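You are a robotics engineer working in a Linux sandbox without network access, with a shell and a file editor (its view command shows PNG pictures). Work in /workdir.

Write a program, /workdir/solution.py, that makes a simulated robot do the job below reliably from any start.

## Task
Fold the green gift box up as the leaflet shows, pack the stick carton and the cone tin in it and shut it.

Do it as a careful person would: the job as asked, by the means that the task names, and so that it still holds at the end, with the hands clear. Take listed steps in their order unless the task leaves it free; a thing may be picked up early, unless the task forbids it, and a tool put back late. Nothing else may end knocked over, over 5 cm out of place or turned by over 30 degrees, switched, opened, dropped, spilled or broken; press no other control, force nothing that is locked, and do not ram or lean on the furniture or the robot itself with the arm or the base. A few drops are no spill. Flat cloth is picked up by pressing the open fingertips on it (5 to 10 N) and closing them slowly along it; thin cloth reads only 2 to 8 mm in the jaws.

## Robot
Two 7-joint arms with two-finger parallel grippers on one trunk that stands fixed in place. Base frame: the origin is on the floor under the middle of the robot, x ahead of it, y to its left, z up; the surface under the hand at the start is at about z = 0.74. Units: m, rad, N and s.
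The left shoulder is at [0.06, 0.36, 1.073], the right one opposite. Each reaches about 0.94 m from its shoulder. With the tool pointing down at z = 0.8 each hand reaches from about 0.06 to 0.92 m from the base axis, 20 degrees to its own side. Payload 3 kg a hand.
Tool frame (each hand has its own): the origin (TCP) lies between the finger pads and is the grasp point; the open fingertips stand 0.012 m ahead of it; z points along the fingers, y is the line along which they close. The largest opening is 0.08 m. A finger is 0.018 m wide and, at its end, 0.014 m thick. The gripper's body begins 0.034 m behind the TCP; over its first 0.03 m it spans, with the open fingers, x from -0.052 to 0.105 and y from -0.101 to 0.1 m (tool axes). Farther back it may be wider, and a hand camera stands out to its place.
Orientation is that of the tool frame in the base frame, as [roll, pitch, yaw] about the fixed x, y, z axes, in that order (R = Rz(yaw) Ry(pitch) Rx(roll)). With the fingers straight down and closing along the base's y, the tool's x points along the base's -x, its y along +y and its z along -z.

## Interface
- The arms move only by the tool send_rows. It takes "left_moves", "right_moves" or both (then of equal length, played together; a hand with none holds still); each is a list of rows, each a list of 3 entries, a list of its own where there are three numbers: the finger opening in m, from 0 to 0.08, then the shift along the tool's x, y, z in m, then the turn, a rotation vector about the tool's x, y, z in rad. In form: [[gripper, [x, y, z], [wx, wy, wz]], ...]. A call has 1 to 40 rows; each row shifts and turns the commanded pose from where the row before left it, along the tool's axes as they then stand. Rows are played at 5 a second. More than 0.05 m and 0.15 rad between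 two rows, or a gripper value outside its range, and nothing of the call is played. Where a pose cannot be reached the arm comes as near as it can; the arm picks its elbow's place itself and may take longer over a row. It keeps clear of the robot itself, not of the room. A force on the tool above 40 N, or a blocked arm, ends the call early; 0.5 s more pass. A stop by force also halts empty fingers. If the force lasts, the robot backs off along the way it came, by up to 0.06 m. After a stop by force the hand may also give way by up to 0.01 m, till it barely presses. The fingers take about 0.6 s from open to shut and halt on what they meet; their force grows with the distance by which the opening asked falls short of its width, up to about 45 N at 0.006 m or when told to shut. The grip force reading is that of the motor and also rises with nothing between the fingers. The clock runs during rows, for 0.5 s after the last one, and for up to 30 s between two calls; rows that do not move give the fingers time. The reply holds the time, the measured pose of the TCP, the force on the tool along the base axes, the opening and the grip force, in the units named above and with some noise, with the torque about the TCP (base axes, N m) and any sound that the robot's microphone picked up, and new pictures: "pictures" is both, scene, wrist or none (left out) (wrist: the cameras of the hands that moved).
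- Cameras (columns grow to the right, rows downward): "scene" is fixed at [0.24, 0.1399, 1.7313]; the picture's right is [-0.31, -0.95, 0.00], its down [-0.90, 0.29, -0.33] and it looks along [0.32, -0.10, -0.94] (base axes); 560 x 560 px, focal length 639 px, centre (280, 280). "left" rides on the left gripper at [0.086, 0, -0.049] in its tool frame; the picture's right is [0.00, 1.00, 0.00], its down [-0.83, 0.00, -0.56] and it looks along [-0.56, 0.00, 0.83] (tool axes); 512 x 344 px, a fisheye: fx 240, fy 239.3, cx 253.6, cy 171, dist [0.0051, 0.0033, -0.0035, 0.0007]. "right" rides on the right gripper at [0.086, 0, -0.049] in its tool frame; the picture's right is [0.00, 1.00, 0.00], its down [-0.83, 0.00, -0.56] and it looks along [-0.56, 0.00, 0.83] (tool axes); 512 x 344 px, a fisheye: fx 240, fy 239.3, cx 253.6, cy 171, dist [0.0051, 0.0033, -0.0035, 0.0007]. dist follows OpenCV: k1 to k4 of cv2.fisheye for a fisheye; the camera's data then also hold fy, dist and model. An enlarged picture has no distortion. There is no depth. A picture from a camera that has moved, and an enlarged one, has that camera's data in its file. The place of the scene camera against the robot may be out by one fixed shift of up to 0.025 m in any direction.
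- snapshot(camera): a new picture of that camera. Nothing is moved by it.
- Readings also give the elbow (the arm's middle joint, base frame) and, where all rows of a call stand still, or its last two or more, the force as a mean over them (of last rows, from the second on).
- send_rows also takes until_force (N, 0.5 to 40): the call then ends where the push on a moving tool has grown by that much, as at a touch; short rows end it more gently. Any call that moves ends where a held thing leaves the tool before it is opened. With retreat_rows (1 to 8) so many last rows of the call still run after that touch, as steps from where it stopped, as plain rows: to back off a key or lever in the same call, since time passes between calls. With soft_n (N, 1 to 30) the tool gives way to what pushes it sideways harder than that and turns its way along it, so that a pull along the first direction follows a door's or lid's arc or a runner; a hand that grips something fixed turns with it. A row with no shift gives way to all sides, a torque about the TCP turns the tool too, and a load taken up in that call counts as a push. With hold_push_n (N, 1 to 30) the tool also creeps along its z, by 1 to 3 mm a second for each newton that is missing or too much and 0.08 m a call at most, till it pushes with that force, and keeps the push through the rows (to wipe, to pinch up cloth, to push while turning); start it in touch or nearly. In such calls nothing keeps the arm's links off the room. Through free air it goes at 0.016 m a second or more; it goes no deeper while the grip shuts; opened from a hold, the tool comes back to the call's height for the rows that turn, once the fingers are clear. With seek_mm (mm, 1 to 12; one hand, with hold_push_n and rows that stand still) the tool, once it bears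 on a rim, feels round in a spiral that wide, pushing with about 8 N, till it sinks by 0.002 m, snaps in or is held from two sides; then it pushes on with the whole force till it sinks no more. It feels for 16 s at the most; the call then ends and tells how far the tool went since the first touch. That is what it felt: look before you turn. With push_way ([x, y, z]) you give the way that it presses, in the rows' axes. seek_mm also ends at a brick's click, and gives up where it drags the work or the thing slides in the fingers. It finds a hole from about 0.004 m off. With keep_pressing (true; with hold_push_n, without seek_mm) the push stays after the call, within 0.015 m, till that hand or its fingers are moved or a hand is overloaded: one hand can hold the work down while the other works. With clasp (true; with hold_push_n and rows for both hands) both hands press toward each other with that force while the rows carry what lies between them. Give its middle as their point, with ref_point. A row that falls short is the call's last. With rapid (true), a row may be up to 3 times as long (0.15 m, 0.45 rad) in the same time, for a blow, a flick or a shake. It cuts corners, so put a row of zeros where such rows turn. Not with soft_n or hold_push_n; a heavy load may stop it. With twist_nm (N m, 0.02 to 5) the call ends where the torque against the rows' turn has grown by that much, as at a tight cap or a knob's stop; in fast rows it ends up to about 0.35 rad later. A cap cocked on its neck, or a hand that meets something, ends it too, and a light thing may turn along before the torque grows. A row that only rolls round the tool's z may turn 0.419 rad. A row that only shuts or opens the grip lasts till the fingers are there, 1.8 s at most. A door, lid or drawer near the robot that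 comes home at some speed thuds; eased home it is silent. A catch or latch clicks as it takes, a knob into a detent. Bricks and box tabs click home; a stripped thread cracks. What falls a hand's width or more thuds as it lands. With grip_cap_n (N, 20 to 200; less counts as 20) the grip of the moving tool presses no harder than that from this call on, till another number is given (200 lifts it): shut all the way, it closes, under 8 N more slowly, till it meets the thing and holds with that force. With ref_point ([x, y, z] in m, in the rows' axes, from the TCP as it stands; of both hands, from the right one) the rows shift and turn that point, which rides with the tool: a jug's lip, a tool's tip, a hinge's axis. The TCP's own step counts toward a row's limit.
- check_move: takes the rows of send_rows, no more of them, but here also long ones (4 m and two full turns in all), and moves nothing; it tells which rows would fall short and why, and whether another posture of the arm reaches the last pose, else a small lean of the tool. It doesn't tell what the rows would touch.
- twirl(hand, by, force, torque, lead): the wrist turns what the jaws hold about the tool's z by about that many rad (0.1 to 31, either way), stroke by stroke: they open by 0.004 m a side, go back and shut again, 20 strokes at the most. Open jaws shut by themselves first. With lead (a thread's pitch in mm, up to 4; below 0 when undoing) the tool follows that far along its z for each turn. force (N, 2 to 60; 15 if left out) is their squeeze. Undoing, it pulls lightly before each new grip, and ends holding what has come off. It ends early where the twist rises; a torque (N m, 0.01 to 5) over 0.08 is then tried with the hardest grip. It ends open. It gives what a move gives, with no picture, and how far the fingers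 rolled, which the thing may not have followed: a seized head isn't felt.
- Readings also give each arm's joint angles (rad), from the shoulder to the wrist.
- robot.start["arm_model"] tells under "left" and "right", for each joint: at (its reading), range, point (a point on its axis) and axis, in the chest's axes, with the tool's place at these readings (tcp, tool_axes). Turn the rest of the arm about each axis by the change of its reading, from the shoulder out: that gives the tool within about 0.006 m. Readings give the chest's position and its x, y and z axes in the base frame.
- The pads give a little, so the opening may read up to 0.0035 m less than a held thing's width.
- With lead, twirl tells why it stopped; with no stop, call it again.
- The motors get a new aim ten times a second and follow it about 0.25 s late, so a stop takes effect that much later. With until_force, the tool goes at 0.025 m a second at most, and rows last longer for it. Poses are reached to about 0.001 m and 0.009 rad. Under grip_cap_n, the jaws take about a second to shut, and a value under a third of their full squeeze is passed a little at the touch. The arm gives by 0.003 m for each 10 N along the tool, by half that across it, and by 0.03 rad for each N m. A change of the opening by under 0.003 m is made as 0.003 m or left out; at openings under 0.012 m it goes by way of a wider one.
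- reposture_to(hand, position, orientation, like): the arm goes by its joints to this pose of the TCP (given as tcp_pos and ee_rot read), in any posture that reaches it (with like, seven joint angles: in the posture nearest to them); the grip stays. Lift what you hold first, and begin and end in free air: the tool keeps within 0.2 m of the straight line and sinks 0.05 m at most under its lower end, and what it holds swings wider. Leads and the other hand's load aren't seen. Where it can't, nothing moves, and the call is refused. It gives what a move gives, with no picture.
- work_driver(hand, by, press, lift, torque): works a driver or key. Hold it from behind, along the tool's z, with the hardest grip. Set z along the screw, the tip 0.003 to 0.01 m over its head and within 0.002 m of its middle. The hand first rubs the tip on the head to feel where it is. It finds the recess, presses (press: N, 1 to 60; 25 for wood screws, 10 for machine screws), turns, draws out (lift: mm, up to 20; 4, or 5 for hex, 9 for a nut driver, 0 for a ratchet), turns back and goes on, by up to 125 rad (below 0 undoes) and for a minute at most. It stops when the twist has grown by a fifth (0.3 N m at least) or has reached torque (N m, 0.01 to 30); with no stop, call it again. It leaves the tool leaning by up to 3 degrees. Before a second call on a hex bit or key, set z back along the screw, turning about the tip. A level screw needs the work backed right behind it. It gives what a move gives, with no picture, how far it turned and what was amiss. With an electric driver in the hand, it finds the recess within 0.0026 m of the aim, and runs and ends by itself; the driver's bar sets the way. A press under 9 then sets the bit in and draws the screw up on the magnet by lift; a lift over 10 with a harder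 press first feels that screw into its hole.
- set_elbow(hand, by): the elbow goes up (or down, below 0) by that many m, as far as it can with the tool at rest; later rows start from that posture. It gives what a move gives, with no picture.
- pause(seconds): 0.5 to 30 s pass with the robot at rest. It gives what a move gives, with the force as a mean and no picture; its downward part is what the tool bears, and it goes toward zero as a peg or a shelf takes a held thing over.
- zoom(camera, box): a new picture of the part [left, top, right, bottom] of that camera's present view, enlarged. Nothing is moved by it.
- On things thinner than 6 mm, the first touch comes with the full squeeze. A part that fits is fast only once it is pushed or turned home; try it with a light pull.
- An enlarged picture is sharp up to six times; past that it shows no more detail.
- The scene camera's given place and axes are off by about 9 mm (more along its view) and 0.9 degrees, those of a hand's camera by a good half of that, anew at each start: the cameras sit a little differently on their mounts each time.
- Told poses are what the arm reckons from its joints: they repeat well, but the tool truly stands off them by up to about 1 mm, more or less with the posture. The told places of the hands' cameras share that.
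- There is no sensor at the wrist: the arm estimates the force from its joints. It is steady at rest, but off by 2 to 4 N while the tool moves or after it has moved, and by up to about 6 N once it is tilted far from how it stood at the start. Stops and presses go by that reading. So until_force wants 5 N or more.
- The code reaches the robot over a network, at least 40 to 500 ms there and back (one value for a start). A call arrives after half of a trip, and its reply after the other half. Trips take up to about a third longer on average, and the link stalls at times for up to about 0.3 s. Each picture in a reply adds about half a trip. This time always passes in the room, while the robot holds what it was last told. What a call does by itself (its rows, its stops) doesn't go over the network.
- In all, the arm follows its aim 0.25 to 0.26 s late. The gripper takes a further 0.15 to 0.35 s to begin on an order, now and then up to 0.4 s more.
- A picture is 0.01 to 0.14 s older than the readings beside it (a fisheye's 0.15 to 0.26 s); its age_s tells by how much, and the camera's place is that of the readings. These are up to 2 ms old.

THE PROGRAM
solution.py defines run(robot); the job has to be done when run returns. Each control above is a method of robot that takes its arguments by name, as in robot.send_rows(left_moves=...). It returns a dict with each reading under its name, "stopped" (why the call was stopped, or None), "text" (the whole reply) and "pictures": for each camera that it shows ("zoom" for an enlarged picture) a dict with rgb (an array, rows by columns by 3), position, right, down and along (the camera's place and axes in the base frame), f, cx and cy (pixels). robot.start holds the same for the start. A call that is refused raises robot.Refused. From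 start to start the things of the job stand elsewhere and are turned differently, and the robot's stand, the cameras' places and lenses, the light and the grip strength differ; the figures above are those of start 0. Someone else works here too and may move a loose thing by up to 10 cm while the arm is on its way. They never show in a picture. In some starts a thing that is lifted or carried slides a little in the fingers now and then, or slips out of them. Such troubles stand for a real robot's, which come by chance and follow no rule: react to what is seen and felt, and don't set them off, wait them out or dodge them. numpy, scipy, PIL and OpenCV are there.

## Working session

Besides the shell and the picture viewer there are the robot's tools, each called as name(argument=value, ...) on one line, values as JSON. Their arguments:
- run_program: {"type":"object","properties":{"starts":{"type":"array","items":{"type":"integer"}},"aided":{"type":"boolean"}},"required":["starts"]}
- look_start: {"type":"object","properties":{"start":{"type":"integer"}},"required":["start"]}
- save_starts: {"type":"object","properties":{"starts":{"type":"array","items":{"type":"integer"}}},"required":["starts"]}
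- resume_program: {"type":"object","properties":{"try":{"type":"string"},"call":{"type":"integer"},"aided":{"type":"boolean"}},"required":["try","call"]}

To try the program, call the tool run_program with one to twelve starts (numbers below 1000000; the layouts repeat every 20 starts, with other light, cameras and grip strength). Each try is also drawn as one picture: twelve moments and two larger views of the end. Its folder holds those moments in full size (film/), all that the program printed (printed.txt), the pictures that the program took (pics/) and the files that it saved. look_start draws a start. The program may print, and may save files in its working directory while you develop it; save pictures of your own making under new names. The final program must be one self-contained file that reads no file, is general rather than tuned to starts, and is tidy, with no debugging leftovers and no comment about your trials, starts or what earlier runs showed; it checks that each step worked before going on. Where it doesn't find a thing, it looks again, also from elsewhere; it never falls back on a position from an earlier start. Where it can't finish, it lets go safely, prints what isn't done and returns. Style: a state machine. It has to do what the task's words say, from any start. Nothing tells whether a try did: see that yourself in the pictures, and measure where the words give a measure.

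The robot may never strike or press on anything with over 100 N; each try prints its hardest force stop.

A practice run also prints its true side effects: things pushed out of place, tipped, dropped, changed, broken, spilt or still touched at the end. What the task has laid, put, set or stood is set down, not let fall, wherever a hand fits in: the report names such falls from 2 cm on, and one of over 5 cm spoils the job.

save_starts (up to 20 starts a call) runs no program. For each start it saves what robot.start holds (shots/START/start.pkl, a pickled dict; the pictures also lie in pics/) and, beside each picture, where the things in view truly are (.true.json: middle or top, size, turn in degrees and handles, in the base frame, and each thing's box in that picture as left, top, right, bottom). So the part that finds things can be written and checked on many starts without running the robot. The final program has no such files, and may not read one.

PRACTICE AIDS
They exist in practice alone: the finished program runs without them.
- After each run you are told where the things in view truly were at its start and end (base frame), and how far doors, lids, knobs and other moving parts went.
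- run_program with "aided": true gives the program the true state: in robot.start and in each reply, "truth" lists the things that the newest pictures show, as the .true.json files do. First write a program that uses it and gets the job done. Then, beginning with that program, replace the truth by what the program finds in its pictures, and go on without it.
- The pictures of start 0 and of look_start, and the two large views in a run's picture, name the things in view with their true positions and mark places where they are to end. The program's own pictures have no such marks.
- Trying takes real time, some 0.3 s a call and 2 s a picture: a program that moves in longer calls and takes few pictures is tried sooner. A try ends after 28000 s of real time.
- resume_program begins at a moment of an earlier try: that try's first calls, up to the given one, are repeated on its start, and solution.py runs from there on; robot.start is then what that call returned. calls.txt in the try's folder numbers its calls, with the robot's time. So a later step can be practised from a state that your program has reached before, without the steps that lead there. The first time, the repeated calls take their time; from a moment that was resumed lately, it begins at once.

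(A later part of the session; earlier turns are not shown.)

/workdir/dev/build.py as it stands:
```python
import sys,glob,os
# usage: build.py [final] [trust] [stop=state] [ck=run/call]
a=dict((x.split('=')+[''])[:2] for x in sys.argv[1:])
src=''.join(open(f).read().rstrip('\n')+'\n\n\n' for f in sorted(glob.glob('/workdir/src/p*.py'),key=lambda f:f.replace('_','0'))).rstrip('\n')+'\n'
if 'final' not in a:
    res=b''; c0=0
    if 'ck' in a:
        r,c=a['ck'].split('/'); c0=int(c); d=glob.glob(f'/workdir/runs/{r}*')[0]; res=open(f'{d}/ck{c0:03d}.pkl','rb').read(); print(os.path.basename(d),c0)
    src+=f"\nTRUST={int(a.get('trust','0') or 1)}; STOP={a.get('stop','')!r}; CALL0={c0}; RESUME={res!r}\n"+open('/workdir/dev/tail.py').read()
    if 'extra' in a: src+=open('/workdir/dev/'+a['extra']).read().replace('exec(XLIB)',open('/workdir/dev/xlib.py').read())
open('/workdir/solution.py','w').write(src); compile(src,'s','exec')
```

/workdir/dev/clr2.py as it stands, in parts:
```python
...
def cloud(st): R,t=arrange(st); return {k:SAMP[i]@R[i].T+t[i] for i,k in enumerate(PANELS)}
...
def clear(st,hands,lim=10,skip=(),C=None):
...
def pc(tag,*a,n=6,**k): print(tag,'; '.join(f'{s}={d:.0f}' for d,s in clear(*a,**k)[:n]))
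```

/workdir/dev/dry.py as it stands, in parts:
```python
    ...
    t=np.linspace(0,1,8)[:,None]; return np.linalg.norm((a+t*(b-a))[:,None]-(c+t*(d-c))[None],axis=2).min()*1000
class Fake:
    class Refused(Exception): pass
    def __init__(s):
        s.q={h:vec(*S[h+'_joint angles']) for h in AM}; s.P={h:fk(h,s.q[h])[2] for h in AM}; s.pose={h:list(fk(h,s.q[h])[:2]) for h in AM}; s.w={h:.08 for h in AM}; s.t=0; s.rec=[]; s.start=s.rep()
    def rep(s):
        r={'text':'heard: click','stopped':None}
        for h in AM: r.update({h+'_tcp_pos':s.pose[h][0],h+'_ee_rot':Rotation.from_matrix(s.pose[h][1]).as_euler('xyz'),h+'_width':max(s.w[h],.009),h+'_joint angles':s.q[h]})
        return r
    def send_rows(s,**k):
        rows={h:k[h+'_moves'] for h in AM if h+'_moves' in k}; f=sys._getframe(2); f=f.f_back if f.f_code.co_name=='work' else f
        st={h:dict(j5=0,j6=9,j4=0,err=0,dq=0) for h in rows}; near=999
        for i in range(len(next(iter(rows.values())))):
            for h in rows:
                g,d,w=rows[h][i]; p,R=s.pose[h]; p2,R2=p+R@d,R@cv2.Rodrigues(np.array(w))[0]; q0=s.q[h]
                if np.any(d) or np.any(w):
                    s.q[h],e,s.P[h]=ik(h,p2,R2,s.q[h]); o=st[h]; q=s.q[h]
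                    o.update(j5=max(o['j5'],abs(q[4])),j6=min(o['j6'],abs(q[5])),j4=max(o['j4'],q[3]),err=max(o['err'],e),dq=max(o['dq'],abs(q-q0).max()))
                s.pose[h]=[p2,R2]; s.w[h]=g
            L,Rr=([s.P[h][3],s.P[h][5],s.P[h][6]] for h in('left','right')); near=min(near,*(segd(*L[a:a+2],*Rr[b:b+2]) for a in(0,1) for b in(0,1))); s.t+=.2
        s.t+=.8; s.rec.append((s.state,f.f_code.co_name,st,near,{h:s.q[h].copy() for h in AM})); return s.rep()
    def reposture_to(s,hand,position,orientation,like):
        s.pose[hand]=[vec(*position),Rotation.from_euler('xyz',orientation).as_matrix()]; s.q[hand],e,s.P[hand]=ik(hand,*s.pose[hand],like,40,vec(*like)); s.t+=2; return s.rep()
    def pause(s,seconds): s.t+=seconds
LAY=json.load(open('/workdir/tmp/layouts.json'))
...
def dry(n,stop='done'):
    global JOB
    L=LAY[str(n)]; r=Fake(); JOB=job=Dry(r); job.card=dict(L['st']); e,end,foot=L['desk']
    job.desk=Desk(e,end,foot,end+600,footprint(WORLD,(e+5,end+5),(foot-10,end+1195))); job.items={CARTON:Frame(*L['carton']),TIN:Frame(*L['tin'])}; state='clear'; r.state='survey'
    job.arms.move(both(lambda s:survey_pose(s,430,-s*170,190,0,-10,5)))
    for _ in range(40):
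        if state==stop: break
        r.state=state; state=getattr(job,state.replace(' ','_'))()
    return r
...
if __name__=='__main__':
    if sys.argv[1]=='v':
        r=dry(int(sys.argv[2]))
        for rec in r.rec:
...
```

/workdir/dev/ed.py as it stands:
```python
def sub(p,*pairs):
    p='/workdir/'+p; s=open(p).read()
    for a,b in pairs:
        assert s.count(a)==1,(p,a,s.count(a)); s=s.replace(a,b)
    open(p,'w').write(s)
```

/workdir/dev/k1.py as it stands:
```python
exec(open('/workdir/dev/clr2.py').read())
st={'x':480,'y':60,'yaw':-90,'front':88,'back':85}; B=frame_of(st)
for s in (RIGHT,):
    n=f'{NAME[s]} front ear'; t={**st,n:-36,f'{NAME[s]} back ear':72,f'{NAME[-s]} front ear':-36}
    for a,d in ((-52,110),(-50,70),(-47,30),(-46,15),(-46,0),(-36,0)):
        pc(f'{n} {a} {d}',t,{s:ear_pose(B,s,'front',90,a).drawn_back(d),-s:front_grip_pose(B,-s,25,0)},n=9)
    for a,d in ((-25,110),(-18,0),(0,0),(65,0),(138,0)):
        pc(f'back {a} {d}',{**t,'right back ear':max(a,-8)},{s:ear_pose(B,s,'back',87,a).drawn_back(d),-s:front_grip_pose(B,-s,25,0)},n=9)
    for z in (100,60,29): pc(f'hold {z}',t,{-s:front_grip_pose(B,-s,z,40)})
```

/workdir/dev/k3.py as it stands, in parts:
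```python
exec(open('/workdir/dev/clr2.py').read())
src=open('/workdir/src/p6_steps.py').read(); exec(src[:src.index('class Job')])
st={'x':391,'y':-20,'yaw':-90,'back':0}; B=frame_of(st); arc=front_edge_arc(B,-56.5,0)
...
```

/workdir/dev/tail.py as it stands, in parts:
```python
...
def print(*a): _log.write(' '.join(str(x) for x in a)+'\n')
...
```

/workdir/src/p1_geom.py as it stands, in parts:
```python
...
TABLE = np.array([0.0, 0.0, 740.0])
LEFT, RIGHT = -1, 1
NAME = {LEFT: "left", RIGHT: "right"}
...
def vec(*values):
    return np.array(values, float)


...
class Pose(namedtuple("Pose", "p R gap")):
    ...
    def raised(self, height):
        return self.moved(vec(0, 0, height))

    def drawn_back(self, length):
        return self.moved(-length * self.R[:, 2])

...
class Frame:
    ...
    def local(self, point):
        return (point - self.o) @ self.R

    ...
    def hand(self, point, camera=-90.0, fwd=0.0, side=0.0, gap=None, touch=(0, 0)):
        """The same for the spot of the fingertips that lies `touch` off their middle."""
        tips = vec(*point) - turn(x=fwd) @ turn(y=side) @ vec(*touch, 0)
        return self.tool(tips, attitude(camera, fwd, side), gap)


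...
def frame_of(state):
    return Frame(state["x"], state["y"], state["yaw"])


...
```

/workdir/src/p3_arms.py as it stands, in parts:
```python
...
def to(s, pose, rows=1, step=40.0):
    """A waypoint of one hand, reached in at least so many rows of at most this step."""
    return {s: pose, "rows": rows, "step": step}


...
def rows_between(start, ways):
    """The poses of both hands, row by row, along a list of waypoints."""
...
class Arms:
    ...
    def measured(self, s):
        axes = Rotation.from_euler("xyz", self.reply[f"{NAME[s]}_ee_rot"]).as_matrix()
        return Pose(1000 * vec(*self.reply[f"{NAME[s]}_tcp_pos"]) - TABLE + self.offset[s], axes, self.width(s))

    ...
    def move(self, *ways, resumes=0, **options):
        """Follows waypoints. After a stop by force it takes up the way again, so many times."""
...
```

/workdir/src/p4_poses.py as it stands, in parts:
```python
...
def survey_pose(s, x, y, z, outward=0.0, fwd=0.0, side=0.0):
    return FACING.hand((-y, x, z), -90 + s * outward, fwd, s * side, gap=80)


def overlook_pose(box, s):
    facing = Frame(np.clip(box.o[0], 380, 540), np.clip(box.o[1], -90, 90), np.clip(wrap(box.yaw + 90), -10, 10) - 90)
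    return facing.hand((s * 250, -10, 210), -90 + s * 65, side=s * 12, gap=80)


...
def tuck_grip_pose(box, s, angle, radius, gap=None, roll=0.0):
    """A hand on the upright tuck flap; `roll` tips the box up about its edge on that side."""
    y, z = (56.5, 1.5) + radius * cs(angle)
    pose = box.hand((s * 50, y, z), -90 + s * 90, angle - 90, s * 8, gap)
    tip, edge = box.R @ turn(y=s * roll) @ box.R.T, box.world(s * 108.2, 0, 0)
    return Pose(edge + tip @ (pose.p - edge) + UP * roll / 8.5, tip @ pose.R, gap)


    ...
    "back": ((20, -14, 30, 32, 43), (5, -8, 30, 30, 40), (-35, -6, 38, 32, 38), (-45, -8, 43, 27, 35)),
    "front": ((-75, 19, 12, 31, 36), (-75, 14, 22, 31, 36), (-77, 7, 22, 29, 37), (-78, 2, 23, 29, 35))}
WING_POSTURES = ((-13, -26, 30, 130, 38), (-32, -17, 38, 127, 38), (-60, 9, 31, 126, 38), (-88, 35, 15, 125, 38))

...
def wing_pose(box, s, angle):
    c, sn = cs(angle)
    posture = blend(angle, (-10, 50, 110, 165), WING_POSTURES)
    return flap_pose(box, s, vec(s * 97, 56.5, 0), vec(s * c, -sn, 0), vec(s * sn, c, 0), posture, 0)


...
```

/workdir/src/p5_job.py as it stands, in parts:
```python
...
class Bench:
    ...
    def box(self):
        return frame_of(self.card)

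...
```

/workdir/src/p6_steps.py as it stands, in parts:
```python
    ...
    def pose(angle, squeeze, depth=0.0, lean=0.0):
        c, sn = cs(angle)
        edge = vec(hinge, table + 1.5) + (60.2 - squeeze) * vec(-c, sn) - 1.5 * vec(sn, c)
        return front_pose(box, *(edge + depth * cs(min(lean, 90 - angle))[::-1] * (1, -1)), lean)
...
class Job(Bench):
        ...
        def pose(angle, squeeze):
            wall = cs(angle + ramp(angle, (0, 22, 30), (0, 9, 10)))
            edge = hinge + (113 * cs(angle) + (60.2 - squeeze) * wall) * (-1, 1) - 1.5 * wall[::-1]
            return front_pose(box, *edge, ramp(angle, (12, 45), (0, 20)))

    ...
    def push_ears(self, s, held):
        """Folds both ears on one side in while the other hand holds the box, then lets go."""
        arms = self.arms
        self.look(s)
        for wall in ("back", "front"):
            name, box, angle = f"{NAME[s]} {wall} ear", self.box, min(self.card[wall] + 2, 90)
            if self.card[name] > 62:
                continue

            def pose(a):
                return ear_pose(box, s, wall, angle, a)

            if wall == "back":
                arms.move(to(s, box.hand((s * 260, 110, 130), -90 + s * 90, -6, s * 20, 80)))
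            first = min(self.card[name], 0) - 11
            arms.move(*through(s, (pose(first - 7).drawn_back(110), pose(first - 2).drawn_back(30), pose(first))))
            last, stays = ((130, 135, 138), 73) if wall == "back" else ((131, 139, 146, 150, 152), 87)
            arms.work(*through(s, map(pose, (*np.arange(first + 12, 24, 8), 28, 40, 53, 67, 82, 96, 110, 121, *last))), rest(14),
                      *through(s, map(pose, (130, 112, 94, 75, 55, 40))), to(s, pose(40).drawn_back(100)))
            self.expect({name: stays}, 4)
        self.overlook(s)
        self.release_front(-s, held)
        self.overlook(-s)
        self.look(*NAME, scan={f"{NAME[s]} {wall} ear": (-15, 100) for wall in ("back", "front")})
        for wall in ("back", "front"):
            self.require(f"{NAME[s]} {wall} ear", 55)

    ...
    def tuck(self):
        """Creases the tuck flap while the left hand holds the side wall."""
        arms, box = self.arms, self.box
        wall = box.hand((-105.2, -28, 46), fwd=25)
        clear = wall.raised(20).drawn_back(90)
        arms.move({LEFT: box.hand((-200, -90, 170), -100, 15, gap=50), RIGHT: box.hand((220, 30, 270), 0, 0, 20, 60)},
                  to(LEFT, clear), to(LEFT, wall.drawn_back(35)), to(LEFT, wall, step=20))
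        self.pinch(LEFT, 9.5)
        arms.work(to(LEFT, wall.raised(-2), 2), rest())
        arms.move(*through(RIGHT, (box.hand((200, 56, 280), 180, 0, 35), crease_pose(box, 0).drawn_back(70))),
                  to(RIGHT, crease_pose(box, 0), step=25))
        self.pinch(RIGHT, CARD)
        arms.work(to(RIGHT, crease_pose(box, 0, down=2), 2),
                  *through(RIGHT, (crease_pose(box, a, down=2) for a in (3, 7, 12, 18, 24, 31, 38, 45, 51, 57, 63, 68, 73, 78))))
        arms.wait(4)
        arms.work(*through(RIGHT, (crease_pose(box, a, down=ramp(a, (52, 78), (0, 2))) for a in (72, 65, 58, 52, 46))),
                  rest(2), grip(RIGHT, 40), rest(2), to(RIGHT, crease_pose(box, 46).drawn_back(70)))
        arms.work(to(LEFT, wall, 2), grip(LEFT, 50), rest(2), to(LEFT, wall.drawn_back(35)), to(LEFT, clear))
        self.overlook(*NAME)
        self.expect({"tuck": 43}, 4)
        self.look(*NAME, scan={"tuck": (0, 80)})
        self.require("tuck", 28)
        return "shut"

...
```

```bash
cd /workdir; sed -i "s/f=sys._getframe(2); f=f.f_back if f.f_code.co_name=='work' else f/f=sys._getframe(2); f=f.f_back if f.f_code.co_name=='work' else f/" dev/dry.py; time OMP_NUM_THREADS=1 OPENBLAS_NUM_THREADS=1 python3 - <<'EOF'
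import sys; sys.argv=['x','v','4','shift','ears']
exec(open('/workdir/dev/dry.py').read())
print(len(r.rec),r.t,sorted(set(x[0] for x in r.rec)))
EOF
```

```text
105 434.79999999999126 ['align', 'survey']
real	0m28.946s
user	0m24.849s
sys	0m3.945s
```

```bash
cd /workdir; export OMP_NUM_THREADS=1 OPENBLAS_NUM_THREADS=1; python3 - <<'EOF'
import sys; sys.argv=['x','v','4','shift','ears']
exec(open('/workdir/dev/dry.py').read().split("if __name__")[0])
print(LAY['4']); 
for n in LAY: print(n,LAY[n]['desk'],end='; ')
EOF
```

```text
{'st': {'x': 448.0, 'y': -44.0, 'yaw': -95.0}, 'desk': [228.0, 738.0, -67.50000000000001], 'carton': [468, 299, -74.0], 'tin': [533, -411, -62.0]}
0 [285.0, 783.0, -88.5]; 1 [339.0, 831.0, 46.5]; 2 [228.0, 735.0, 96.0]; 3 [237.0, 723.0, -52.500000000000014]; 4 [228.0, 738.0, -67.50000000000001]; 5 [405.0, 846.0, 168.0]; 6 [240.0, 744.0, 55.499999999999986]; 7 [402.0, 870.0, -39.000000000000014]; 8 [351.0, 822.0, -22.499999999999986]; 9 [228.0, 720.0, -120.0]; 10 [288.0, 777.0, -144.0]; 11 [336.0, 825.0, -58.5]; 12 [348.0, 831.0, 112.5]; 13 [312.0, 846.0, -79.5]; 14 [285.0, 768.0, -51.0]; 15 [333.0, 804.0, 132.00000000000003]; 16 [249.0, 720.0, -129.0]; 17 [228.0, 714.0, 108.0]; 18 [0.0, 0.0, 0.0]; 19 [255.0, 717.0, -184.49999999999997]; 
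```

```bash
cd /workdir; export OMP_NUM_THREADS=1 OPENBLAS_NUM_THREADS=1; sed -i "s/e,end,foot=L\['desk'\]/e,foot,mid=L['desk']; foot=foot or 720; e=foot-490; end=mid-600/" dev/dry.py; time python3 dev/dry.py v 4 shift ears frontfront
```

```text
clear set_down l[-0.1  0.3  0.   2.9  0.1 -0.  -1.8] 490 l:j4=2.96
front front l[ 0.8  0.4  0.2  2.6 -0.7  0.2  1.7] 173 near=173
front front l[ 0.8  0.4  0.2  2.6 -0.7  0.2  1.7] 196
front front l[ 1.8  0.7 -0.9  2.5 -0.8 -0.1  2. ] 149 near=149
front front l[ 1.6  0.  -0.5  2.7 -0.4  0.4  1.4] 155 near=155
shift hold_front l[ 1.   0.3  0.   2.5  1.8  0.2 -2.4] 373 l:j4=2.96
shift pinch l[ 1.   0.3  0.   2.5  1.8  0.2 -2.4] 373
shift hold_front l[ 1.   0.4  0.   2.5  1.8  0.2 -2.4] 372
shift shift l[ 0.8  0.4 -0.1  2.5  1.5  0.3 -2.4] r[ 0.3 -0.2  0.   2.6  0.3  0.7 -1. ] 373
shift shift l[ 0.8  0.4 -0.1  2.5  1.5  0.3 -2.4] 373
shift push_ears r[ 0.2  0.3 -0.   2.2  0.6  0.8 -1.8] 387
shift push_ears r[ 0.2  0.5  0.2  2.2  0.9  0.6 -2.2] 328
shift push_ears r[ 0.2  0.4  0.2  2.4  1.2  0.6 -1.8] 246
shift push_ears r[ 0.2  0.2  0.2  2.4  1.   0.7 -1.7] 335
shift push_ears r[ 1.6  0.5 -0.6  2.4  2.2  0.1 -1.4] 179 r:j5=2.2 r:dq=0.8 near=179
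shift push_ears r[ 1.3  0.5 -0.6  2.4  1.9  0.4 -1.2] 183 r:j5=2.2 near=183
shift push_ears r[ 1.4  0.1 -0.7  2.7  1.4  0.2 -0.9] 248
shift overlook r[ 1.1 -0.2 -0.8  2.6  0.1  0.6 -0.8] 308
shift release_front l[ 0.7 -0.2 -0.4  2.8  0.7  0.4 -1.9] 374
shift overlook l[ 0.4 -0.2 -0.3  2.7  0.2  0.7 -1.2] 503
left ears hold_front r[ 0.4  0.5  0.4  2.4  1.   0.  -1.8] 392
left ears pinch r[ 0.4  0.5  0.4  2.4  1.   0.  -1.8] 415
left ears hold_front r[ 0.4  0.5  0.4  2.4  1.   0.  -1.8] 415
left ears push_ears l[ 0.4  0.3 -0.4  2.2  0.6  0.9 -2. ] 422
left ears push_ears l[ 0.4  0.5 -0.2  2.3  1.   0.8 -2.4] 328
left ears push_ears l[ 0.4  0.3 -0.2  2.5  1.1  0.8 -2. ] 246
left ears push_ears l[ 0.4  0.1 -0.3  2.5  1.   0.8 -1.9] 343
left ears push_ears l[-1.3 -0.6  2.1  2.7  2.2  0.5 -1.5] 206 l:j5=2.2 l:dq=1.7 l:j3=2.1
left ears push_ears l[-1.6 -0.6  2.1  2.6  1.9  0.8 -1.4] 212 l:j5=2.2 l:j3=2.1
left ears push_ears l[-0.9 -0.3  1.3  2.8  1.4  0.6 -1.2] 286 l:j3=1.3
left ears overlook l[-1.  -0.5  1.1  2.6  0.8  0.9 -1.7] 343 l:j3=1.1
left ears release_front r[ 0.4 -0.   0.2  2.7  0.9  0.4 -1.7] 390
left ears overlook r[ 0.2 -0.2  0.1  2.6  0.4  0.7 -1.1] 503
real	0m4.292s
user	0m4.105s
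sys	0m0.154s
```

```bash
cd /workdir; export OMP_NUM_THREADS=1 OPENBLAS_NUM_THREADS=1; python3 - <<'EOF'
exec(open('dev/ed.py').read())
sub('src/p4_poses.py',
 ('"front": ((-75, 19, 12, 31, 36), (-75, 14, 22, 31, 36), (-77, 7, 22, 29, 37),','"front": ((-75, 5, 15, 31, 36), (-75, 5, 17, 31, 36), (-77, 4, 21, 29, 37),'))
sub('src/p6_steps.py',("first = min(self.card[name], 0) - 11","first = 1.3 * min(self.card[name], 0) - 9"))
EOF
sed -i 's/((-52,110),(-50,70),(-47,30),(-46,15),(-46,0),(-36,0))/((-63,110),(-58,30),(-56,0),(-46,0),(-36,0))/' dev/k1.py; python3 dev/k1.py | sed 's/[lr]\.\(tip\|mid\|up\)[+-]\/front=[-0-9]*; //g' | head -5; python3 dev/dry.py 4 3 0 8 7 | fold -w 220
```

```text
right front ear -63 110 l.body/front=-1; l.body/left front ear=9
right front ear -58 30 l.body/front=-1; r.tip-/right front ear=8; l.body/left front ear=9
right front ear -56 0 l.body/front=-1; r.mid-/right front ear=3; r.up-/right front ear=6; l.mid-/front=7
right front ear -46 0 r.mid-/right front ear=-2; l.body/front=-1; r.tip-/right front ear=4; l.mid-/front=7
right front ear -36 0 r.mid-/right front ear=-4; r.tip-/right front ear=-2; l.body/front=-1; l.mid-/front=7
4 499s clear/set_down l:j4=2.96; clear/put l:j4=2.97; crease/crease near=162; front/reach_front near=189; front/reach_front near=182; front/touch_table near=182; front/front near=173; front/front near=149; front/front ne
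ar=155; front/unpin near=185; back/back l:j3=-1.1; shift/hold_front l:j4=2.96; left ears/push_ears l:j4=2.95; left side/overlook l:j3=-0.9; pack carton/pick l:j4=2.93; pack carton/pack_carton l:j4=2.96; right wing/wing r
:j5=2.6,near=162; right wing/wing r:j5=2.4,r:dq=0.5,near=172; left wing/wing l:j5=2.8,near=160; left wing/wing l:j5=2.4,near=171; tuck/tuck l:dq=0.6,l:j4=3.01,l:j3=2.6; tuck/pinch l:j3=2.6; tuck/tuck l:j3=2.6; tuck/tuck 
r:j5=2.6; tuck/tuck r:j5=2.6; tuck/tuck l:dq=0.6,l:j3=1.4
3 498s clear/set_down l:j4=2.96; clear/put l:j4=2.97; clear/overlook l:j4=2.93; crease/reach_front l:j4=2.95; crease/crease near=165; front/reach_front near=183; front/touch_table near=183; front/front near=174; front/fr
ont near=149; front/front near=155; front/unpin near=187; back/back l:j3=-1.1; shift/hold_front l:j4=2.98; left ears/push_ears l:j4=2.95; left side/overlook l:j3=-1.0; pack carton/pick l:j4=2.93; pack carton/pack_carton 
l:j4=2.96; right wing/wing r:j5=2.6,near=162; right wing/wing r:j5=2.4,near=173; left wing/wing l:j5=2.8,near=160; left wing/wing l:j5=2.4,near=171; tuck/tuck l:dq=0.6,l:j4=3.01,l:j3=2.6; tuck/pinch l:j3=2.6; tuck/tuck l
:j3=2.6; tuck/tuck r:j5=2.6; tuck/tuck r:j5=2.6; tuck/tuck l:dq=0.6,l:j3=1.4
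0 504s align/overlook r:j4=2.93; crease/reach_front l:j4=2.94,l:j3=1.0; crease/crease near=159; front/pin near=189; front/reach_front near=188; front/reach_front near=181; front/touch_table near=180; front/front near=171
; front/front near=149; front/front near=155; front/unpin near=182; back/back l:j3=-1.1; shift/hold_front l:j4=2.98; left ears/push_ears l:j4=2.95; left side/overlook l:j3=-1.0; pack carton/put l:j3=1.1; right wing/wing 
r:j5=2.6,near=163; right wing/wing r:j5=2.4,near=174; left wing/wing l:j5=2.8,near=160; left wing/wing l:j5=2.5,near=171; tuck/tuck l:dq=0.6,l:j4=3.00,l:j3=2.6; tuck/pinch l:j3=2.6; tuck/tuck l:j3=2.6; tuck/tuck r:j5=2.6
; tuck/tuck r:j5=2.6; tuck/tuck l:dq=0.6,l:j3=1.5
8 519s crease/crease near=165; front/reach_front near=183; front/touch_table near=183; front/front near=174; front/front near=150; front/front near=156; front/unpin near=188; shift/push_ears r:j3=1.1; left ears/push_ears
 l:j4=2.94; pack carton/put l:j3=0.9; right wing/wing r:j5=2.6,near=162; right wing/wing r:j5=2.4,near=173; left wing/wing l:j5=2.8,near=160; left wing/wing l:j5=2.4,near=171; tuck/tuck l:dq=0.6,l:j4=3.01,l:j3=2.6; tuck/
pinch l:j3=2.6; tuck/tuck l:j3=2.6; tuck/tuck r:j5=2.6; tuck/tuck r:j5=2.6; tuck/tuck l:dq=0.6,l:j3=1.5
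7 518s crease/crease near=156; front/pin near=188; front/reach_front near=190; front/reach_front near=182; front/touch_table near=182; front/front near=173; front/front near=149; front/front near=155; front/unpin near=18
1; shift/push_ears r:j3=1.0; left ears/push_ears l:j4=2.93; pack carton/put l:j3=1.1; right wing/wing r:j5=2.6,near=162; right wing/wing r:j5=2.9,r:dq=0.5,r:SHORT=172,r:j3=1.2,near=172; right wing/overlook r:j5=2.9,r:SHO
RT=156,r:j3=1.1; left wing/wing l:j5=2.8,near=160; left wing/wing l:j5=2.5,near=171; tuck/tuck l:dq=0.6,l:j4=3.00,l:j3=2.6; tuck/pinch l:j3=2.6; tuck/tuck l:j3=2.6; tuck/tuck r:j5=2.6; tuck/tuck r:j5=2.6; tuck/tuck l:dq=
0.6,l:j3=1.5
```

```bash
cd /workdir; export OMP_NUM_THREADS=1 OPENBLAS_NUM_THREADS=1; python3 - <<'EOF'
exec(open('dev/ed.py').read())
sub('dev/dry.py',("            L,Rr=(","            if TRACE and any(a in s.state+'/'+f.f_code.co_name for a in TRACE) and i%EVERY==0: print('     ',i,*(f\"{h[0]} {JOB.box.local(1000*s.pose[h][0]-TABLE).round()} {s.q[h]}\" for h in rows))\n            L,Rr=("),
 ("class Fake:","TRACE=[]; EVERY=4\nclass Fake:"),
 ("    if sys.argv[1]=='v':\n","    if sys.argv[1]=='t': TRACE=sys.argv[4:]; EVERY=int(sys.argv[3]); dry(int(sys.argv[2]))\n    elif sys.argv[1]=='v':\n"))
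EOF
python3 dev/dry.py t 4 5 "wing/wing" "tuck/tuck"
```

```text
      0 r [256.  25. 212.] [ 0.3 -0.   0.   2.5  0.2  0.7 -1. ]
      5 r [200. 107. 207.] [ 0.2  0.3  0.1  2.   0.5  1.1 -1.2]
      10 r [130.  93. 139.] [ 0.2  0.5  0.2  1.9  0.7  1.1 -1.3]
      0 r [139.  81. 139.] [ 0.2  0.5  0.2  2.   0.7  1.  -1.3]
      5 r [142.  45. 137.] [ 0.2  0.4  0.2  2.2  0.9  0.9 -1.3]
      10 r [104.  14. 136.] [ 0.4  0.3  0.3  2.4  1.3  0.3 -1.2]
      15 r [ 73.  23. 135.] [ 0.9  0.4 -0.1  2.1  2.3 -0.1 -1.7]
      0 r [ 72.  25. 135.] [ 1.1  0.4 -0.3  2.1  2.4 -0.1 -1.8]
      5 r [108.  15. 136.] [ 0.   0.3  0.6  2.4  1.2  0.2 -1.1]
      10 r [140.  42. 136.] [-0.1  0.4  0.5  2.2  0.8  0.8 -1.2]
      0 l [-256.   25.  212.] [ 0.1 -0.1  0.   2.5  0.2  0.7 -1.2]
      5 l [-200.  107.  207.] [ 0.   0.3  0.1  2.1  0.4  1.1 -1.4]
      10 l [-130.   93.  139.] [ 0.   0.4  0.1  2.   0.6  1.1 -1.4]
      0 l [-139.   81.  139.] [ 0.   0.4  0.1  2.1  0.6  1.1 -1.5]
      5 l [-142.   45.  137.] [ 0.   0.3  0.1  2.3  0.8  1.  -1.4]
      10 l [-104.   14.  136.] [ 0.1  0.1  0.3  2.5  1.3  0.4 -1.4]
      15 l [-73.  23. 135.] [ 0.4  0.2  0.1  2.3  2.4  0.  -2.1]
      0 l [-72.  25. 135.] [ 0.8  0.2 -0.3  2.3  2.4  0.1 -2. ]
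      5 l [-108.   15.  136.] [ 0.5  0.1 -0.1  2.5  1.3  0.5 -1.4]
      10 l [-140.   42.  136.] [ 0.3  0.3 -0.2  2.3  0.9  1.  -1.5]
      0 l [-246.  -20.  217.] [ 0.3 -0.3 -0.2  2.7  0.2  0.6 -1.1] r [249.  -5. 229.] [ 0.3 -0.2  0.1  2.6  0.4  0.7 -1.1]
      5 l [-213.  -72.  192.] [ 0.2 -0.4  0.1  3.   0.2  0.3 -0.3] r [231.  20. 266.] [ 0.3 -0.2  0.   2.5  0.4  0.8 -1.4]
      10 l [-105.  -71.  158.] [-0.6 -0.3  1.4  2.9  0.7 -0.   0.2] r [224.  30. 281.] [ 0.3 -0.1  0.   2.4  0.5  0.8 -1.6]
      0 l [-105.  -33.   56.] [-2.  -0.5  2.6  2.8  0.1 -0.4  0.6]
      0 r [224.  31. 282.] [ 0.3 -0.2  0.   2.4  0.4  0.8 -1.4]
      5 r [221.  35. 283.] [ 0.2 -0.2  0.1  2.4  0.2  0.7 -0.7]
      10 r [218.  39. 284.] [ 0.2 -0.1  0.2  2.3  0.   0.9 -0.1]
      15 r [215.  43. 286.] [ 0.2 -0.   0.2  2.2  0.1  1.1  0.4]
      20 r [213.  47. 287.] [0.2 0.  0.2 2.1 0.2 1.2 0.7]
      25 r [210.  51. 288.] [0.1 0.  0.2 2.2 0.5 1.1 1. ]
      30 r [207.  55. 290.] [ 0.1 -0.1  0.2  2.3  0.7  0.9  1.3]
      35 r [114.  56. 233.] [0.2 0.1 0.2 2.3 1.4 0.9 0.9]
      0 r [ 76.  56. 205.] [0.2 0.2 0.2 2.2 1.4 0.8 0.9]
      5 r [ 76.  46. 203.] [0.3 0.2 0.3 2.3 1.8 0.6 0.4]
      10 r [ 76.  30. 192.] [ 0.3  0.2  0.3  2.4  2.4  0.7 -0.6]
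      15 r [ 76.  23. 178.] [ 0.3  0.3  0.2  2.5  2.6  1.1 -1.3]
      0 r [ 76.  24. 181.] [ 0.3  0.2  0.2  2.5  2.6  1.  -1.2]
      5 r [ 76.  32. 196.] [ 0.3  0.2  0.3  2.4  2.3  0.7 -0.5]
      10 r [105.  18. 210.] [ 0.3  0.1  0.3  2.5  2.3  0.7 -0.4]
      0 l [-105.  -33.   56.] [-2.  -0.5  2.6  2.8  0.1 -0.4  0.6]
      5 l [-105.  -48.   89.] [-1.7 -0.3  2.4  2.8  0.2 -0.3  0.5]
```

```bash
cd /workdir; export OMP_NUM_THREADS=1 OPENBLAS_NUM_THREADS=1; cat > dev/k5.py <<'EOF'
exec(open('/workdir/dev/clr2.py').read())
st={'x':480,'y':60,'yaw':-90,'front':89,'back':89.5}; B=frame_of(st)
for n in NAME.values(): st.update({f'{n} {k}':90 for k in ('front ear','back ear','outer','top','inner')})
base=WING_POSTURES
for name,P in (('old',base),('new',base[:2]+((-62,6,36,126,38),(-88,30,34,125,38))),('new2',base[:2]+((-62,6,36,126,38),(-88,26,32,125,38)))):
    WING_POSTURES=P
    for a in (80,110,130,150,165):
        s=RIGHT; pc(f'{name} {a}',{**st,'right wing':a},{s:wing_pose(B,s,a),-s:tuck_grip_pose(B,-s,90,199.5,0)},skip=[('tuck','tip'),('tuck','mid'),('tuck','up')],lim=12)
EOF
python3 dev/k5.py
cat > dev/y2.py <<'EOF'
exec(XLIB)
def experiment(job,arms):
    r=arms.robot; P=lambda x:print(vec(*x['left_tcp_pos'])*1000,x['stopped'])
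    P(r.start)
    P(r.send_rows(left_moves=[[.08,[-.04,0,0],[0,0,0]]]*11)); P(r.send_rows(left_moves=[[.08,[.04,0,0],[0,0,0]]]*8))
    P(r.send_rows(left_moves=[[.08,[-.04,0,0],[0,0,0]]]*11+[[.08,[.04,0,0],[0,0,0]]]*11))
    arms.reply=r.send_rows(left_moves=[[.08,[0,0,0],[0,0,0]]]); arms.aim={s:arms.measured(s) for s in NAME}
    arms.move(to(LEFT,survey_pose(LEFT,330,400,20)))
    x=r.send_rows(left_moves=[[.08,[0,0,.004],[0,0,0]]]*8,until_force=8); P(x); print(x['text'][:300])
EOF
python3 dev/build.py extra=y2.py
```

```text
old 80 r.tip+/right wing=0; r.mid+/right wing=7; r.tip-/right wing=10
old 110 r.tip+/right wing=1; r.mid+/right wing=7; r.tip-/right wing=8; r.nub/tuck=11
old 130 r.tip+/right wing=2; r.tip-/right wing=6; r.nub/tuck=8; r.mid+/right wing=8
old 150 r.tip+/right wing=2; r.tip-/right wing=4; r.nub/tuck=5; r.mid+/right wing=9
old 165 r.tip+/right wing=2; r.tip-/right wing=2; r.nub/tuck=5; r.tip-/lid=9; r.mid+/right wing=11; r.tip+/lid=12
new 80 r.tip+/right wing=0; r.mid+/right wing=7; r.tip-/right wing=10
new 110 r.tip+/right wing=1; r.tip-/right wing=8; r.mid+/right wing=8; r.nub/tuck=11
new 130 r.tip+/right wing=1; r.tip-/right wing=5; r.nub/tuck=7; r.mid+/right wing=9
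new 150 r.nub/tuck=1; r.tip+/right wing=1; r.tip-/right wing=2; r.mid+/right wing=10; r.nub/lid=12
new 165 r.nub/tuck=-1; r.tip-/right wing=1; r.tip+/right wing=3; r.tip-/lid=7; r.nub/lid=9; r.mid-/right wing=10
new2 80 r.tip+/right wing=0; r.mid+/right wing=7; r.tip-/right wing=10
new2 110 r.tip+/right wing=1; r.tip-/right wing=8; r.mid+/right wing=8; r.nub/tuck=11
new2 130 r.tip+/right wing=1; r.tip-/right wing=5; r.nub/tuck=5; r.mid+/right wing=9
new2 150 r.nub/tuck=-1; r.tip+/right wing=2; r.tip-/right wing=3; r.mid+/right wing=10; r.nub/lid=10
new2 165 r.nub/tuck=-5; r.tip-/right wing=1; r.tip+/right wing=2; r.nub/lid=7; r.tip-/lid=7; r.mid-/right wing=9
```

run_program(starts=[9], aided=true)

```text
start 9: the program ran to its end; ended at 17 s after 6 calls; force stops 1, the hardest at 40 N; side effects: none; picture: runs/086_start9/film.png
truly, at the start (base frame, m): green gift box middle [0.423, -0.116, 0.741], turned -109.0 degrees; stick carton middle [0.471, 0.23, 0.749], turned 50.0 degrees; green gift box inside top [0.427, -0.118, 0.743], turned -109.0 degrees; cone tin middle [0.399, -0.418, 0.749], turned 125.0 degrees; green gift box left wall top middle [0.479, 0.047, 0.741], turned to 0.0 degrees (shut 90.0, open 0.0); green gift box left outer wall middle [0.468, 0.015, 0.741], turned to -0.0 degrees (shut 90.0, open 0.0); green gift box left inner wall middle [0.49, 0.079, 0.741], turned to 0.0 degrees (shut 90.0, open 0.0); green gift box left back ear middle [0.546, -0.021, 0.741], turned to 0.0 degrees (shut 90.0, open 0.0); green gift box left front ear middle [0.384, 0.034, 0.741], turned to -0.0 degrees (shut 90.0, open 0.0); green gift box left lid wing middle [0.626, -0.059, 0.741], turned to 0.0 degrees (shut 90.0, open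 0.0); green gift box right back ear middle [0.462, -0.267, 0.741], turned to 0.0 degrees (shut 90.0, open 0.0); green gift box right lid wing middle [0.548, -0.285, 0.741], turned to 0.0 degrees (shut 90.0, open 0.0); green gift box back wall middle [0.506, -0.144, 0.741], turned to -0.0 degrees (shut 90.0, open 0.0); green gift box front wall middle [0.341, -0.088, 0.741], turned to 0.0 degrees (shut 90.0, open 0.0); green gift box right wall top middle [0.367, -0.28, 0.741], turned to 0.0 degrees (shut 90.0, open 0.0); green gift box right inner wall middle [0.357, -0.311, 0.741], turned to 0.0 degrees (shut 90.0, open 0.0)
truly, at the end (base frame, m): green gift box middle [0.423, -0.116, 0.741], turned -109.0 degrees; stick carton middle [0.471, 0.23, 0.749], turned 50.0 degrees; green gift box inside top [0.427, -0.118, 0.743], turned -109.0 degrees; cone tin middle [0.399, -0.418, 0.749], turned 125.0 degrees; folded orange t-shirt middle [0.476, 0.672, 0.771], turned -89.0 degrees; folded orange t-shirt middle [0.469, 0.672, 0.791], turned -90.0 degrees; folded orange t-shirt middle [0.463, 0.678, 0.75], turned -91.0 degrees; green gift box right back ear middle [0.462, -0.267, 0.741], turned to 0.0 degrees (shut 90.0, open 0.0); green gift box right lid wing middle [0.548, -0.285, 0.741], turned to 0.0 degrees (shut 90.0, open 0.0); green gift box right wall top middle [0.367, -0.28, 0.741], turned to 0.0 degrees (shut 90.0, open 0.0); green gift box right inner wall middle [0.357, -0.311, 0.741], turned to 0.0 degrees (shut 90.0, open 0.0); green gift box right outer wall middle [0.378, -0.248, 0.741], turned to -0.0 degrees (shut 90.0, open 0.0); green gift box left inner wall middle [0.49, 0.079, 0.741], turned to 0.0 degrees (shut 90.0, open 0.0); green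 gift box left front ear middle [0.384, 0.034, 0.741], turned to -0.0 degrees (shut 90.0, open 0.0); green gift box lid middle [0.586, -0.172, 0.741], turned to -0.0 degrees (shut 90.0, open 0.0); green gift box back wall middle [0.506, -0.144, 0.741], turned to -0.0 degrees (shut 90.0, open 0.0)
truly, parts that move: green gift box left wall top turns from 90 (shut) to 0 (open) degrees: 0 at the start, 0 to 0 on the way, 0 at the end; green gift box left outer wall turns from 90 (shut) to 0 (open) degrees: -0 at the start, -0 to -0 on the way, -0 at the end; green gift box left inner wall turns from 90 (shut) to 0 (open) degrees: 0 at the start, 0 to 0 on the way, 0 at the end; green gift box left back ear turns from 90 (shut) to 0 (open) degrees: 0 at the start, 0 to 0 on the way, 0 at the end; green gift box left front ear turns from 90 (shut) to 0 (open) degrees: -0 at the start, -0 to -0 on the way, -0 at the end; green gift box left lid wing turns from 90 (shut) to 0 (open) degrees: 0 at the start, 0 to 0 on the way, 0 at the end; green gift box right back ear turns from 90 (shut) to 0 (open) degrees: 0 at the start, 0 to 0 on the way, 0 at the end; green gift box right lid wing turns from 90 (shut) to 0 (open) degrees: 0 at the start, 0 to 0 on the way, 0 at the end
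```

```bash
cd /workdir; cat $(ls -d runs/* | tail -1)/log.txt | cut -c1-300
```

```text
[ 483.2   40.7 1026.3] None
  NOTE #1 3s send_rows left hand out of reach, approached as far as the arm can: row 8 (row 8: the arm is stretched; short by 0.021 m and 0.0 rad)
[ 782.2   41.3 1025.7] None
[ 462.1   41.8 1026.2] None
  NOTE #3 9s send_rows left hand out of reach, approached as far as the arm can: row 9 (row 9: the arm is stretched; short by 0.04 m and 0.0 rad)
[ 782.4   41.7 1025.2] None
  NOTE #6 17s send_rows stopped in row 7 (left hand): the force on the tool passed its limit at 40 N (the readings are from after the stop); the commanded pose is now the measured one
[329.4 400.5 752.3] stopped in row 7 (left hand): the force on the tool passed its limit at 40 N (the readings are from after the stop); the commanded pose is now the measured one
time: 16.9
left_tcp_pos: [0.3294, 0.4005, 0.7523]
left_ee_rot: [-3.141, 0.0, 3.142]
left_force: [-1.7, 1.1, 0.1]
left_ft_torque: [-0.04, -0.25, -0.05]
left_width: 0.08
left_finger_force: 0.7
left_joint angles: [-0.29, 0.305, 0.262, 3.004, 0.463, -0.175, -0.496]
left_elbow: [0.23, 0.388, 1.3511]
righ
```

```bash
cd /workdir; export OMP_NUM_THREADS=1 OPENBLAS_NUM_THREADS=1; cat > dev/k5.py <<'EOF'
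exec(open('/workdir/dev/clr2.py').read())
import itertools
st={'x':480,'y':60,'yaw':-90,'front':89,'back':89.5}; B=frame_of(st)
for n in NAME.values(): st.update({f'{n} {k}':90 for k in ('front ear','back ear','outer','top','inner')})
base=WING_POSTURES; s=RIGHT; a=165; t={**st,'right wing':a}; C={k:v for k,v in cloud(t).items() if k in('lid','tuck','right wing','right top','front')}; out=[]
for cam,fwd,side,z in itertools.product((-88,-75,-62),(16,21,26),(34,42,50),(110,125)):
    WING_POSTURES=base[:3]+((cam,fwd,side,z,38),); P=wing_pose(B,s,a)
    r=clear(t,{s:P},12,[('right wing','tip')],C); out.append((round(r[0][0],1) if r else 12,cam,fwd,side,z,'; '.join(f'{k}={d:.0f}' for d,k in r[:4])))
for o in sorted(out)[::-1][:14]: print(*o)
EOF
python3 dev/k5.py
```

```text
2.8 -62 26 50 125 r.nub/tuck=3; r.mid-/right wing=6; r.nub/lid=9; r.tip-/lid=9
2.0 -75 26 50 125 r.nub/tuck=2; r.mid-/right wing=7; r.nub/lid=8; r.tip-/lid=8
0.6 -88 26 50 125 r.nub/tuck=1; r.nub/lid=7; r.tip-/lid=8; r.mid-/right wing=8
0.6 -88 16 50 125 r.nub/tuck=1; r.nub/lid=2; r.mid-/right wing=6; r.nub/right wing=7
0.2 -88 21 50 125 r.nub/tuck=0; r.nub/lid=4; r.mid-/right wing=7; r.tip-/lid=8
-0.3 -62 26 50 110 r.nub/lid=-0; r.nub/tuck=3; r.nub/right wing=4; r.mid-/right wing=6
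-0.3 -62 26 34 125 r.nub/tuck=-0; r.mid-/right wing=7; r.tip-/lid=8; r.body/right wing=10
-0.4 -62 26 34 110 r.nub/tuck=-0; r.nub/lid=4; r.mid-/right wing=7; r.tip-/lid=8
-0.4 -62 21 50 125 r.nub/tuck=-0; r.mid-/right wing=6; r.nub/lid=6; r.up-/right wing=8
-1.0 -75 26 50 110 r.nub/lid=-1; r.nub/tuck=2; r.nub/right wing=3; r.mid-/right wing=7
-1.0 -75 26 42 125 r.nub/tuck=-1; r.nub/lid=7; r.mid-/right wing=8; r.tip-/lid=8
-1.5 -62 26 42 125 r.nub/tuck=-2; r.mid-/right wing=7; r.tip-/lid=9; r.mid-/lid=10
-1.6 -62 26 42 110 r.nub/tuck=-2; r.nub/lid=0; r.nub/right wing=5; r.mid-/right wing=7
-1.9 -88 26 50 110 r.nub/lid=-2; r.nub/tuck=1; r.nub/right wing=2; r.tip-/lid=8
```

```bash
cd /workdir; export OMP_NUM_THREADS=1 OPENBLAS_NUM_THREADS=1; python3 - <<'EOF'
exec(open('dev/ed.py').read())
sub('src/p4_poses.py',("(-60, 9, 31, 126, 38), (-88, 35, 15, 125, 38))","(-52, 7, 44, 126, 38), (-62, 31, 50, 126, 38))"))
sub('src/p6_steps.py',("box.hand((-200, -90, 170), -100, 15, gap=50)","box.hand((-190, -55, 180), -100, 12, gap=50)"))
EOF
cat > dev/k5.py <<'EOF'
exec(open('/workdir/dev/clr2.py').read())
st={'x':480,'y':60,'yaw':-90,'front':89,'back':89.5}; B=frame_of(st)
for n in NAME.values(): st.update({f'{n} {k}':90 for k in ('front ear','back ear','outer','top','inner')})
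for a in (50,80,110,130,150,165):
    s=RIGHT; pc(f'{a}',{**st,'right wing':a},{s:wing_pose(B,s,a),-s:tuck_grip_pose(B,-s,90,199.5,0)},skip=[('tuck','tip'),('tuck','mid'),('tuck','up')],lim=12)
st.update({'left wing':96,'right wing':96})
wall=B.hand((-105.2,-28,46),fwd=25,gap=50); a=overlook_pose(B,LEFT); b=B.hand((-190,-55,180),-100,12,gap=50); c=wall.raised(20).drawn_back(90)
for r in rows_between({LEFT:a,RIGHT:overlook_pose(B,RIGHT)},[to(LEFT,b),to(LEFT,c),to(LEFT,wall.drawn_back(35)),to(LEFT,wall)])[::2]: pc(B.local(r[LEFT].p),st,{LEFT:r[LEFT]},lim=25,n=2)
EOF
python3 dev/k5.py;  python3 dev/dry.py t 4 5 "wing/wing"; python3 dev/dry.py 4 7 | fold -w 220
```

```text
50 r.tip+/right wing=-0; r.mid+/right wing=7; r.tip-/right wing=10
80 r.tip+/right wing=1; r.tip-/right wing=9; r.mid+/right wing=9
110 r.tip+/right wing=1; r.tip-/right wing=5; r.mid+/right wing=11
130 r.tip-/right wing=1; r.tip+/right wing=1; r.nub/tuck=10
150 r.tip-/right wing=2; r.tip+/right wing=6; r.nub/tuck=9; r.mid-/right wing=10
165 r.tip-/right wing=2; r.nub/tuck=6; r.mid-/right wing=7; r.tip-/lid=9; r.tip+/right wing=9; r.mid-/lid=10
[-244.7  -15.9  218. ] 
[-229.1  -27.8  210.5] 
[-213.4  -39.7  203. ] 
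[-197.8  -51.6  195.5] 
[-161.7  -62.   180.6] 
[-105.2  -71.1  158.4] 
[-105.2  -47.9   88.6] l.tip-/front=12; l.tip-/left top=23
      0 r [256.  25. 212.] [ 0.3 -0.   0.   2.5  0.2  0.7 -1. ]
      5 r [200. 107. 207.] [ 0.2  0.3  0.1  2.   0.5  1.1 -1.2]
      10 r [130.  93. 139.] [ 0.2  0.5  0.2  1.9  0.7  1.1 -1.3]
      0 r [139.  81. 139.] [ 0.2  0.5  0.2  2.   0.7  1.  -1.3]
      5 r [142.  45. 137.] [ 0.2  0.4  0.2  2.2  0.9  0.9 -1.3]
      10 r [103.  16. 135.] [ 0.2  0.3  0.3  2.4  1.6  0.5 -1.6]
      15 r [ 79.  23. 133.] [ 0.3  0.3  0.3  2.3  2.1  0.5 -2.2]
      0 r [ 82.  22. 133.] [ 0.2  0.3  0.4  2.3  2.   0.5 -2.1]
      5 r [140.  42. 136.] [ 0.1  0.3  0.2  2.2  0.9  0.8 -1.3]
      0 l [-256.   25.  212.] [ 0.1 -0.1  0.   2.5  0.2  0.7 -1.2]
      5 l [-200.  107.  207.] [ 0.   0.3  0.1  2.1  0.4  1.1 -1.4]
      10 l [-130.   93.  139.] [ 0.   0.4  0.1  2.   0.6  1.1 -1.4]
      0 l [-139.   81.  139.] [ 0.   0.4  0.1  2.1  0.6  1.1 -1.5]
      5 l [-142.   45.  137.] [ 0.   0.3  0.1  2.3  0.8  1.  -1.4]
      10 l [-103.   16.  135.] [ 0.   0.2  0.3  2.5  1.4  0.7 -1.7]
      15 l [-79.  23. 133.] [ 0.   0.2  0.3  2.5  1.9  0.7 -2.1]
      0 l [-82.  22. 133.] [ 0.   0.2  0.3  2.5  1.8  0.6 -2.1]
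      5 l [-140.   42.  136.] [-0.   0.3  0.2  2.3  0.8  1.  -1.4]
4 495s clear/set_down l:j4=2.96; clear/put l:j4=2.97; crease/crease near=162; front/reach_front near=189; front/reach_front near=182; front/touch_table near=182; front/front near=173; front/front near=149; front/front ne
ar=155; front/unpin near=185; back/back l:j3=-1.1; shift/hold_front l:j4=2.96; left ears/push_ears l:j4=2.95; left side/overlook l:j3=-0.9; pack carton/pick l:j4=2.93; pack carton/pack_carton l:j4=2.96; right wing/wing r
:j5=2.2; tuck/tuck l:dq=0.6,l:j4=2.94,l:j3=2.4; tuck/pinch l:j3=2.4; tuck/tuck l:j3=2.4; tuck/tuck r:j5=2.6; tuck/tuck r:j5=2.6; tuck/tuck l:dq=0.6,l:j4=2.93,l:j3=1.3; tuck/overlook l:j4=2.95
7 514s crease/crease near=156; front/pin near=188; front/reach_front near=190; front/reach_front near=182; front/touch_table near=182; front/front near=173; front/front near=149; front/front near=155; front/unpin near=18
1; shift/push_ears r:j3=1.0; left ears/push_ears l:j4=2.93; pack carton/put l:j3=1.1; right wing/wing r:j5=2.2; tuck/tuck l:dq=0.6,l:j4=2.93,l:j3=2.5; tuck/pinch l:j3=2.5; tuck/tuck l:j3=2.5; tuck/tuck r:j5=2.6; tuck/tuc
k r:j5=2.6; tuck/tuck l:dq=0.6,l:j3=1.3; tuck/overlook l:j4=2.94
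```

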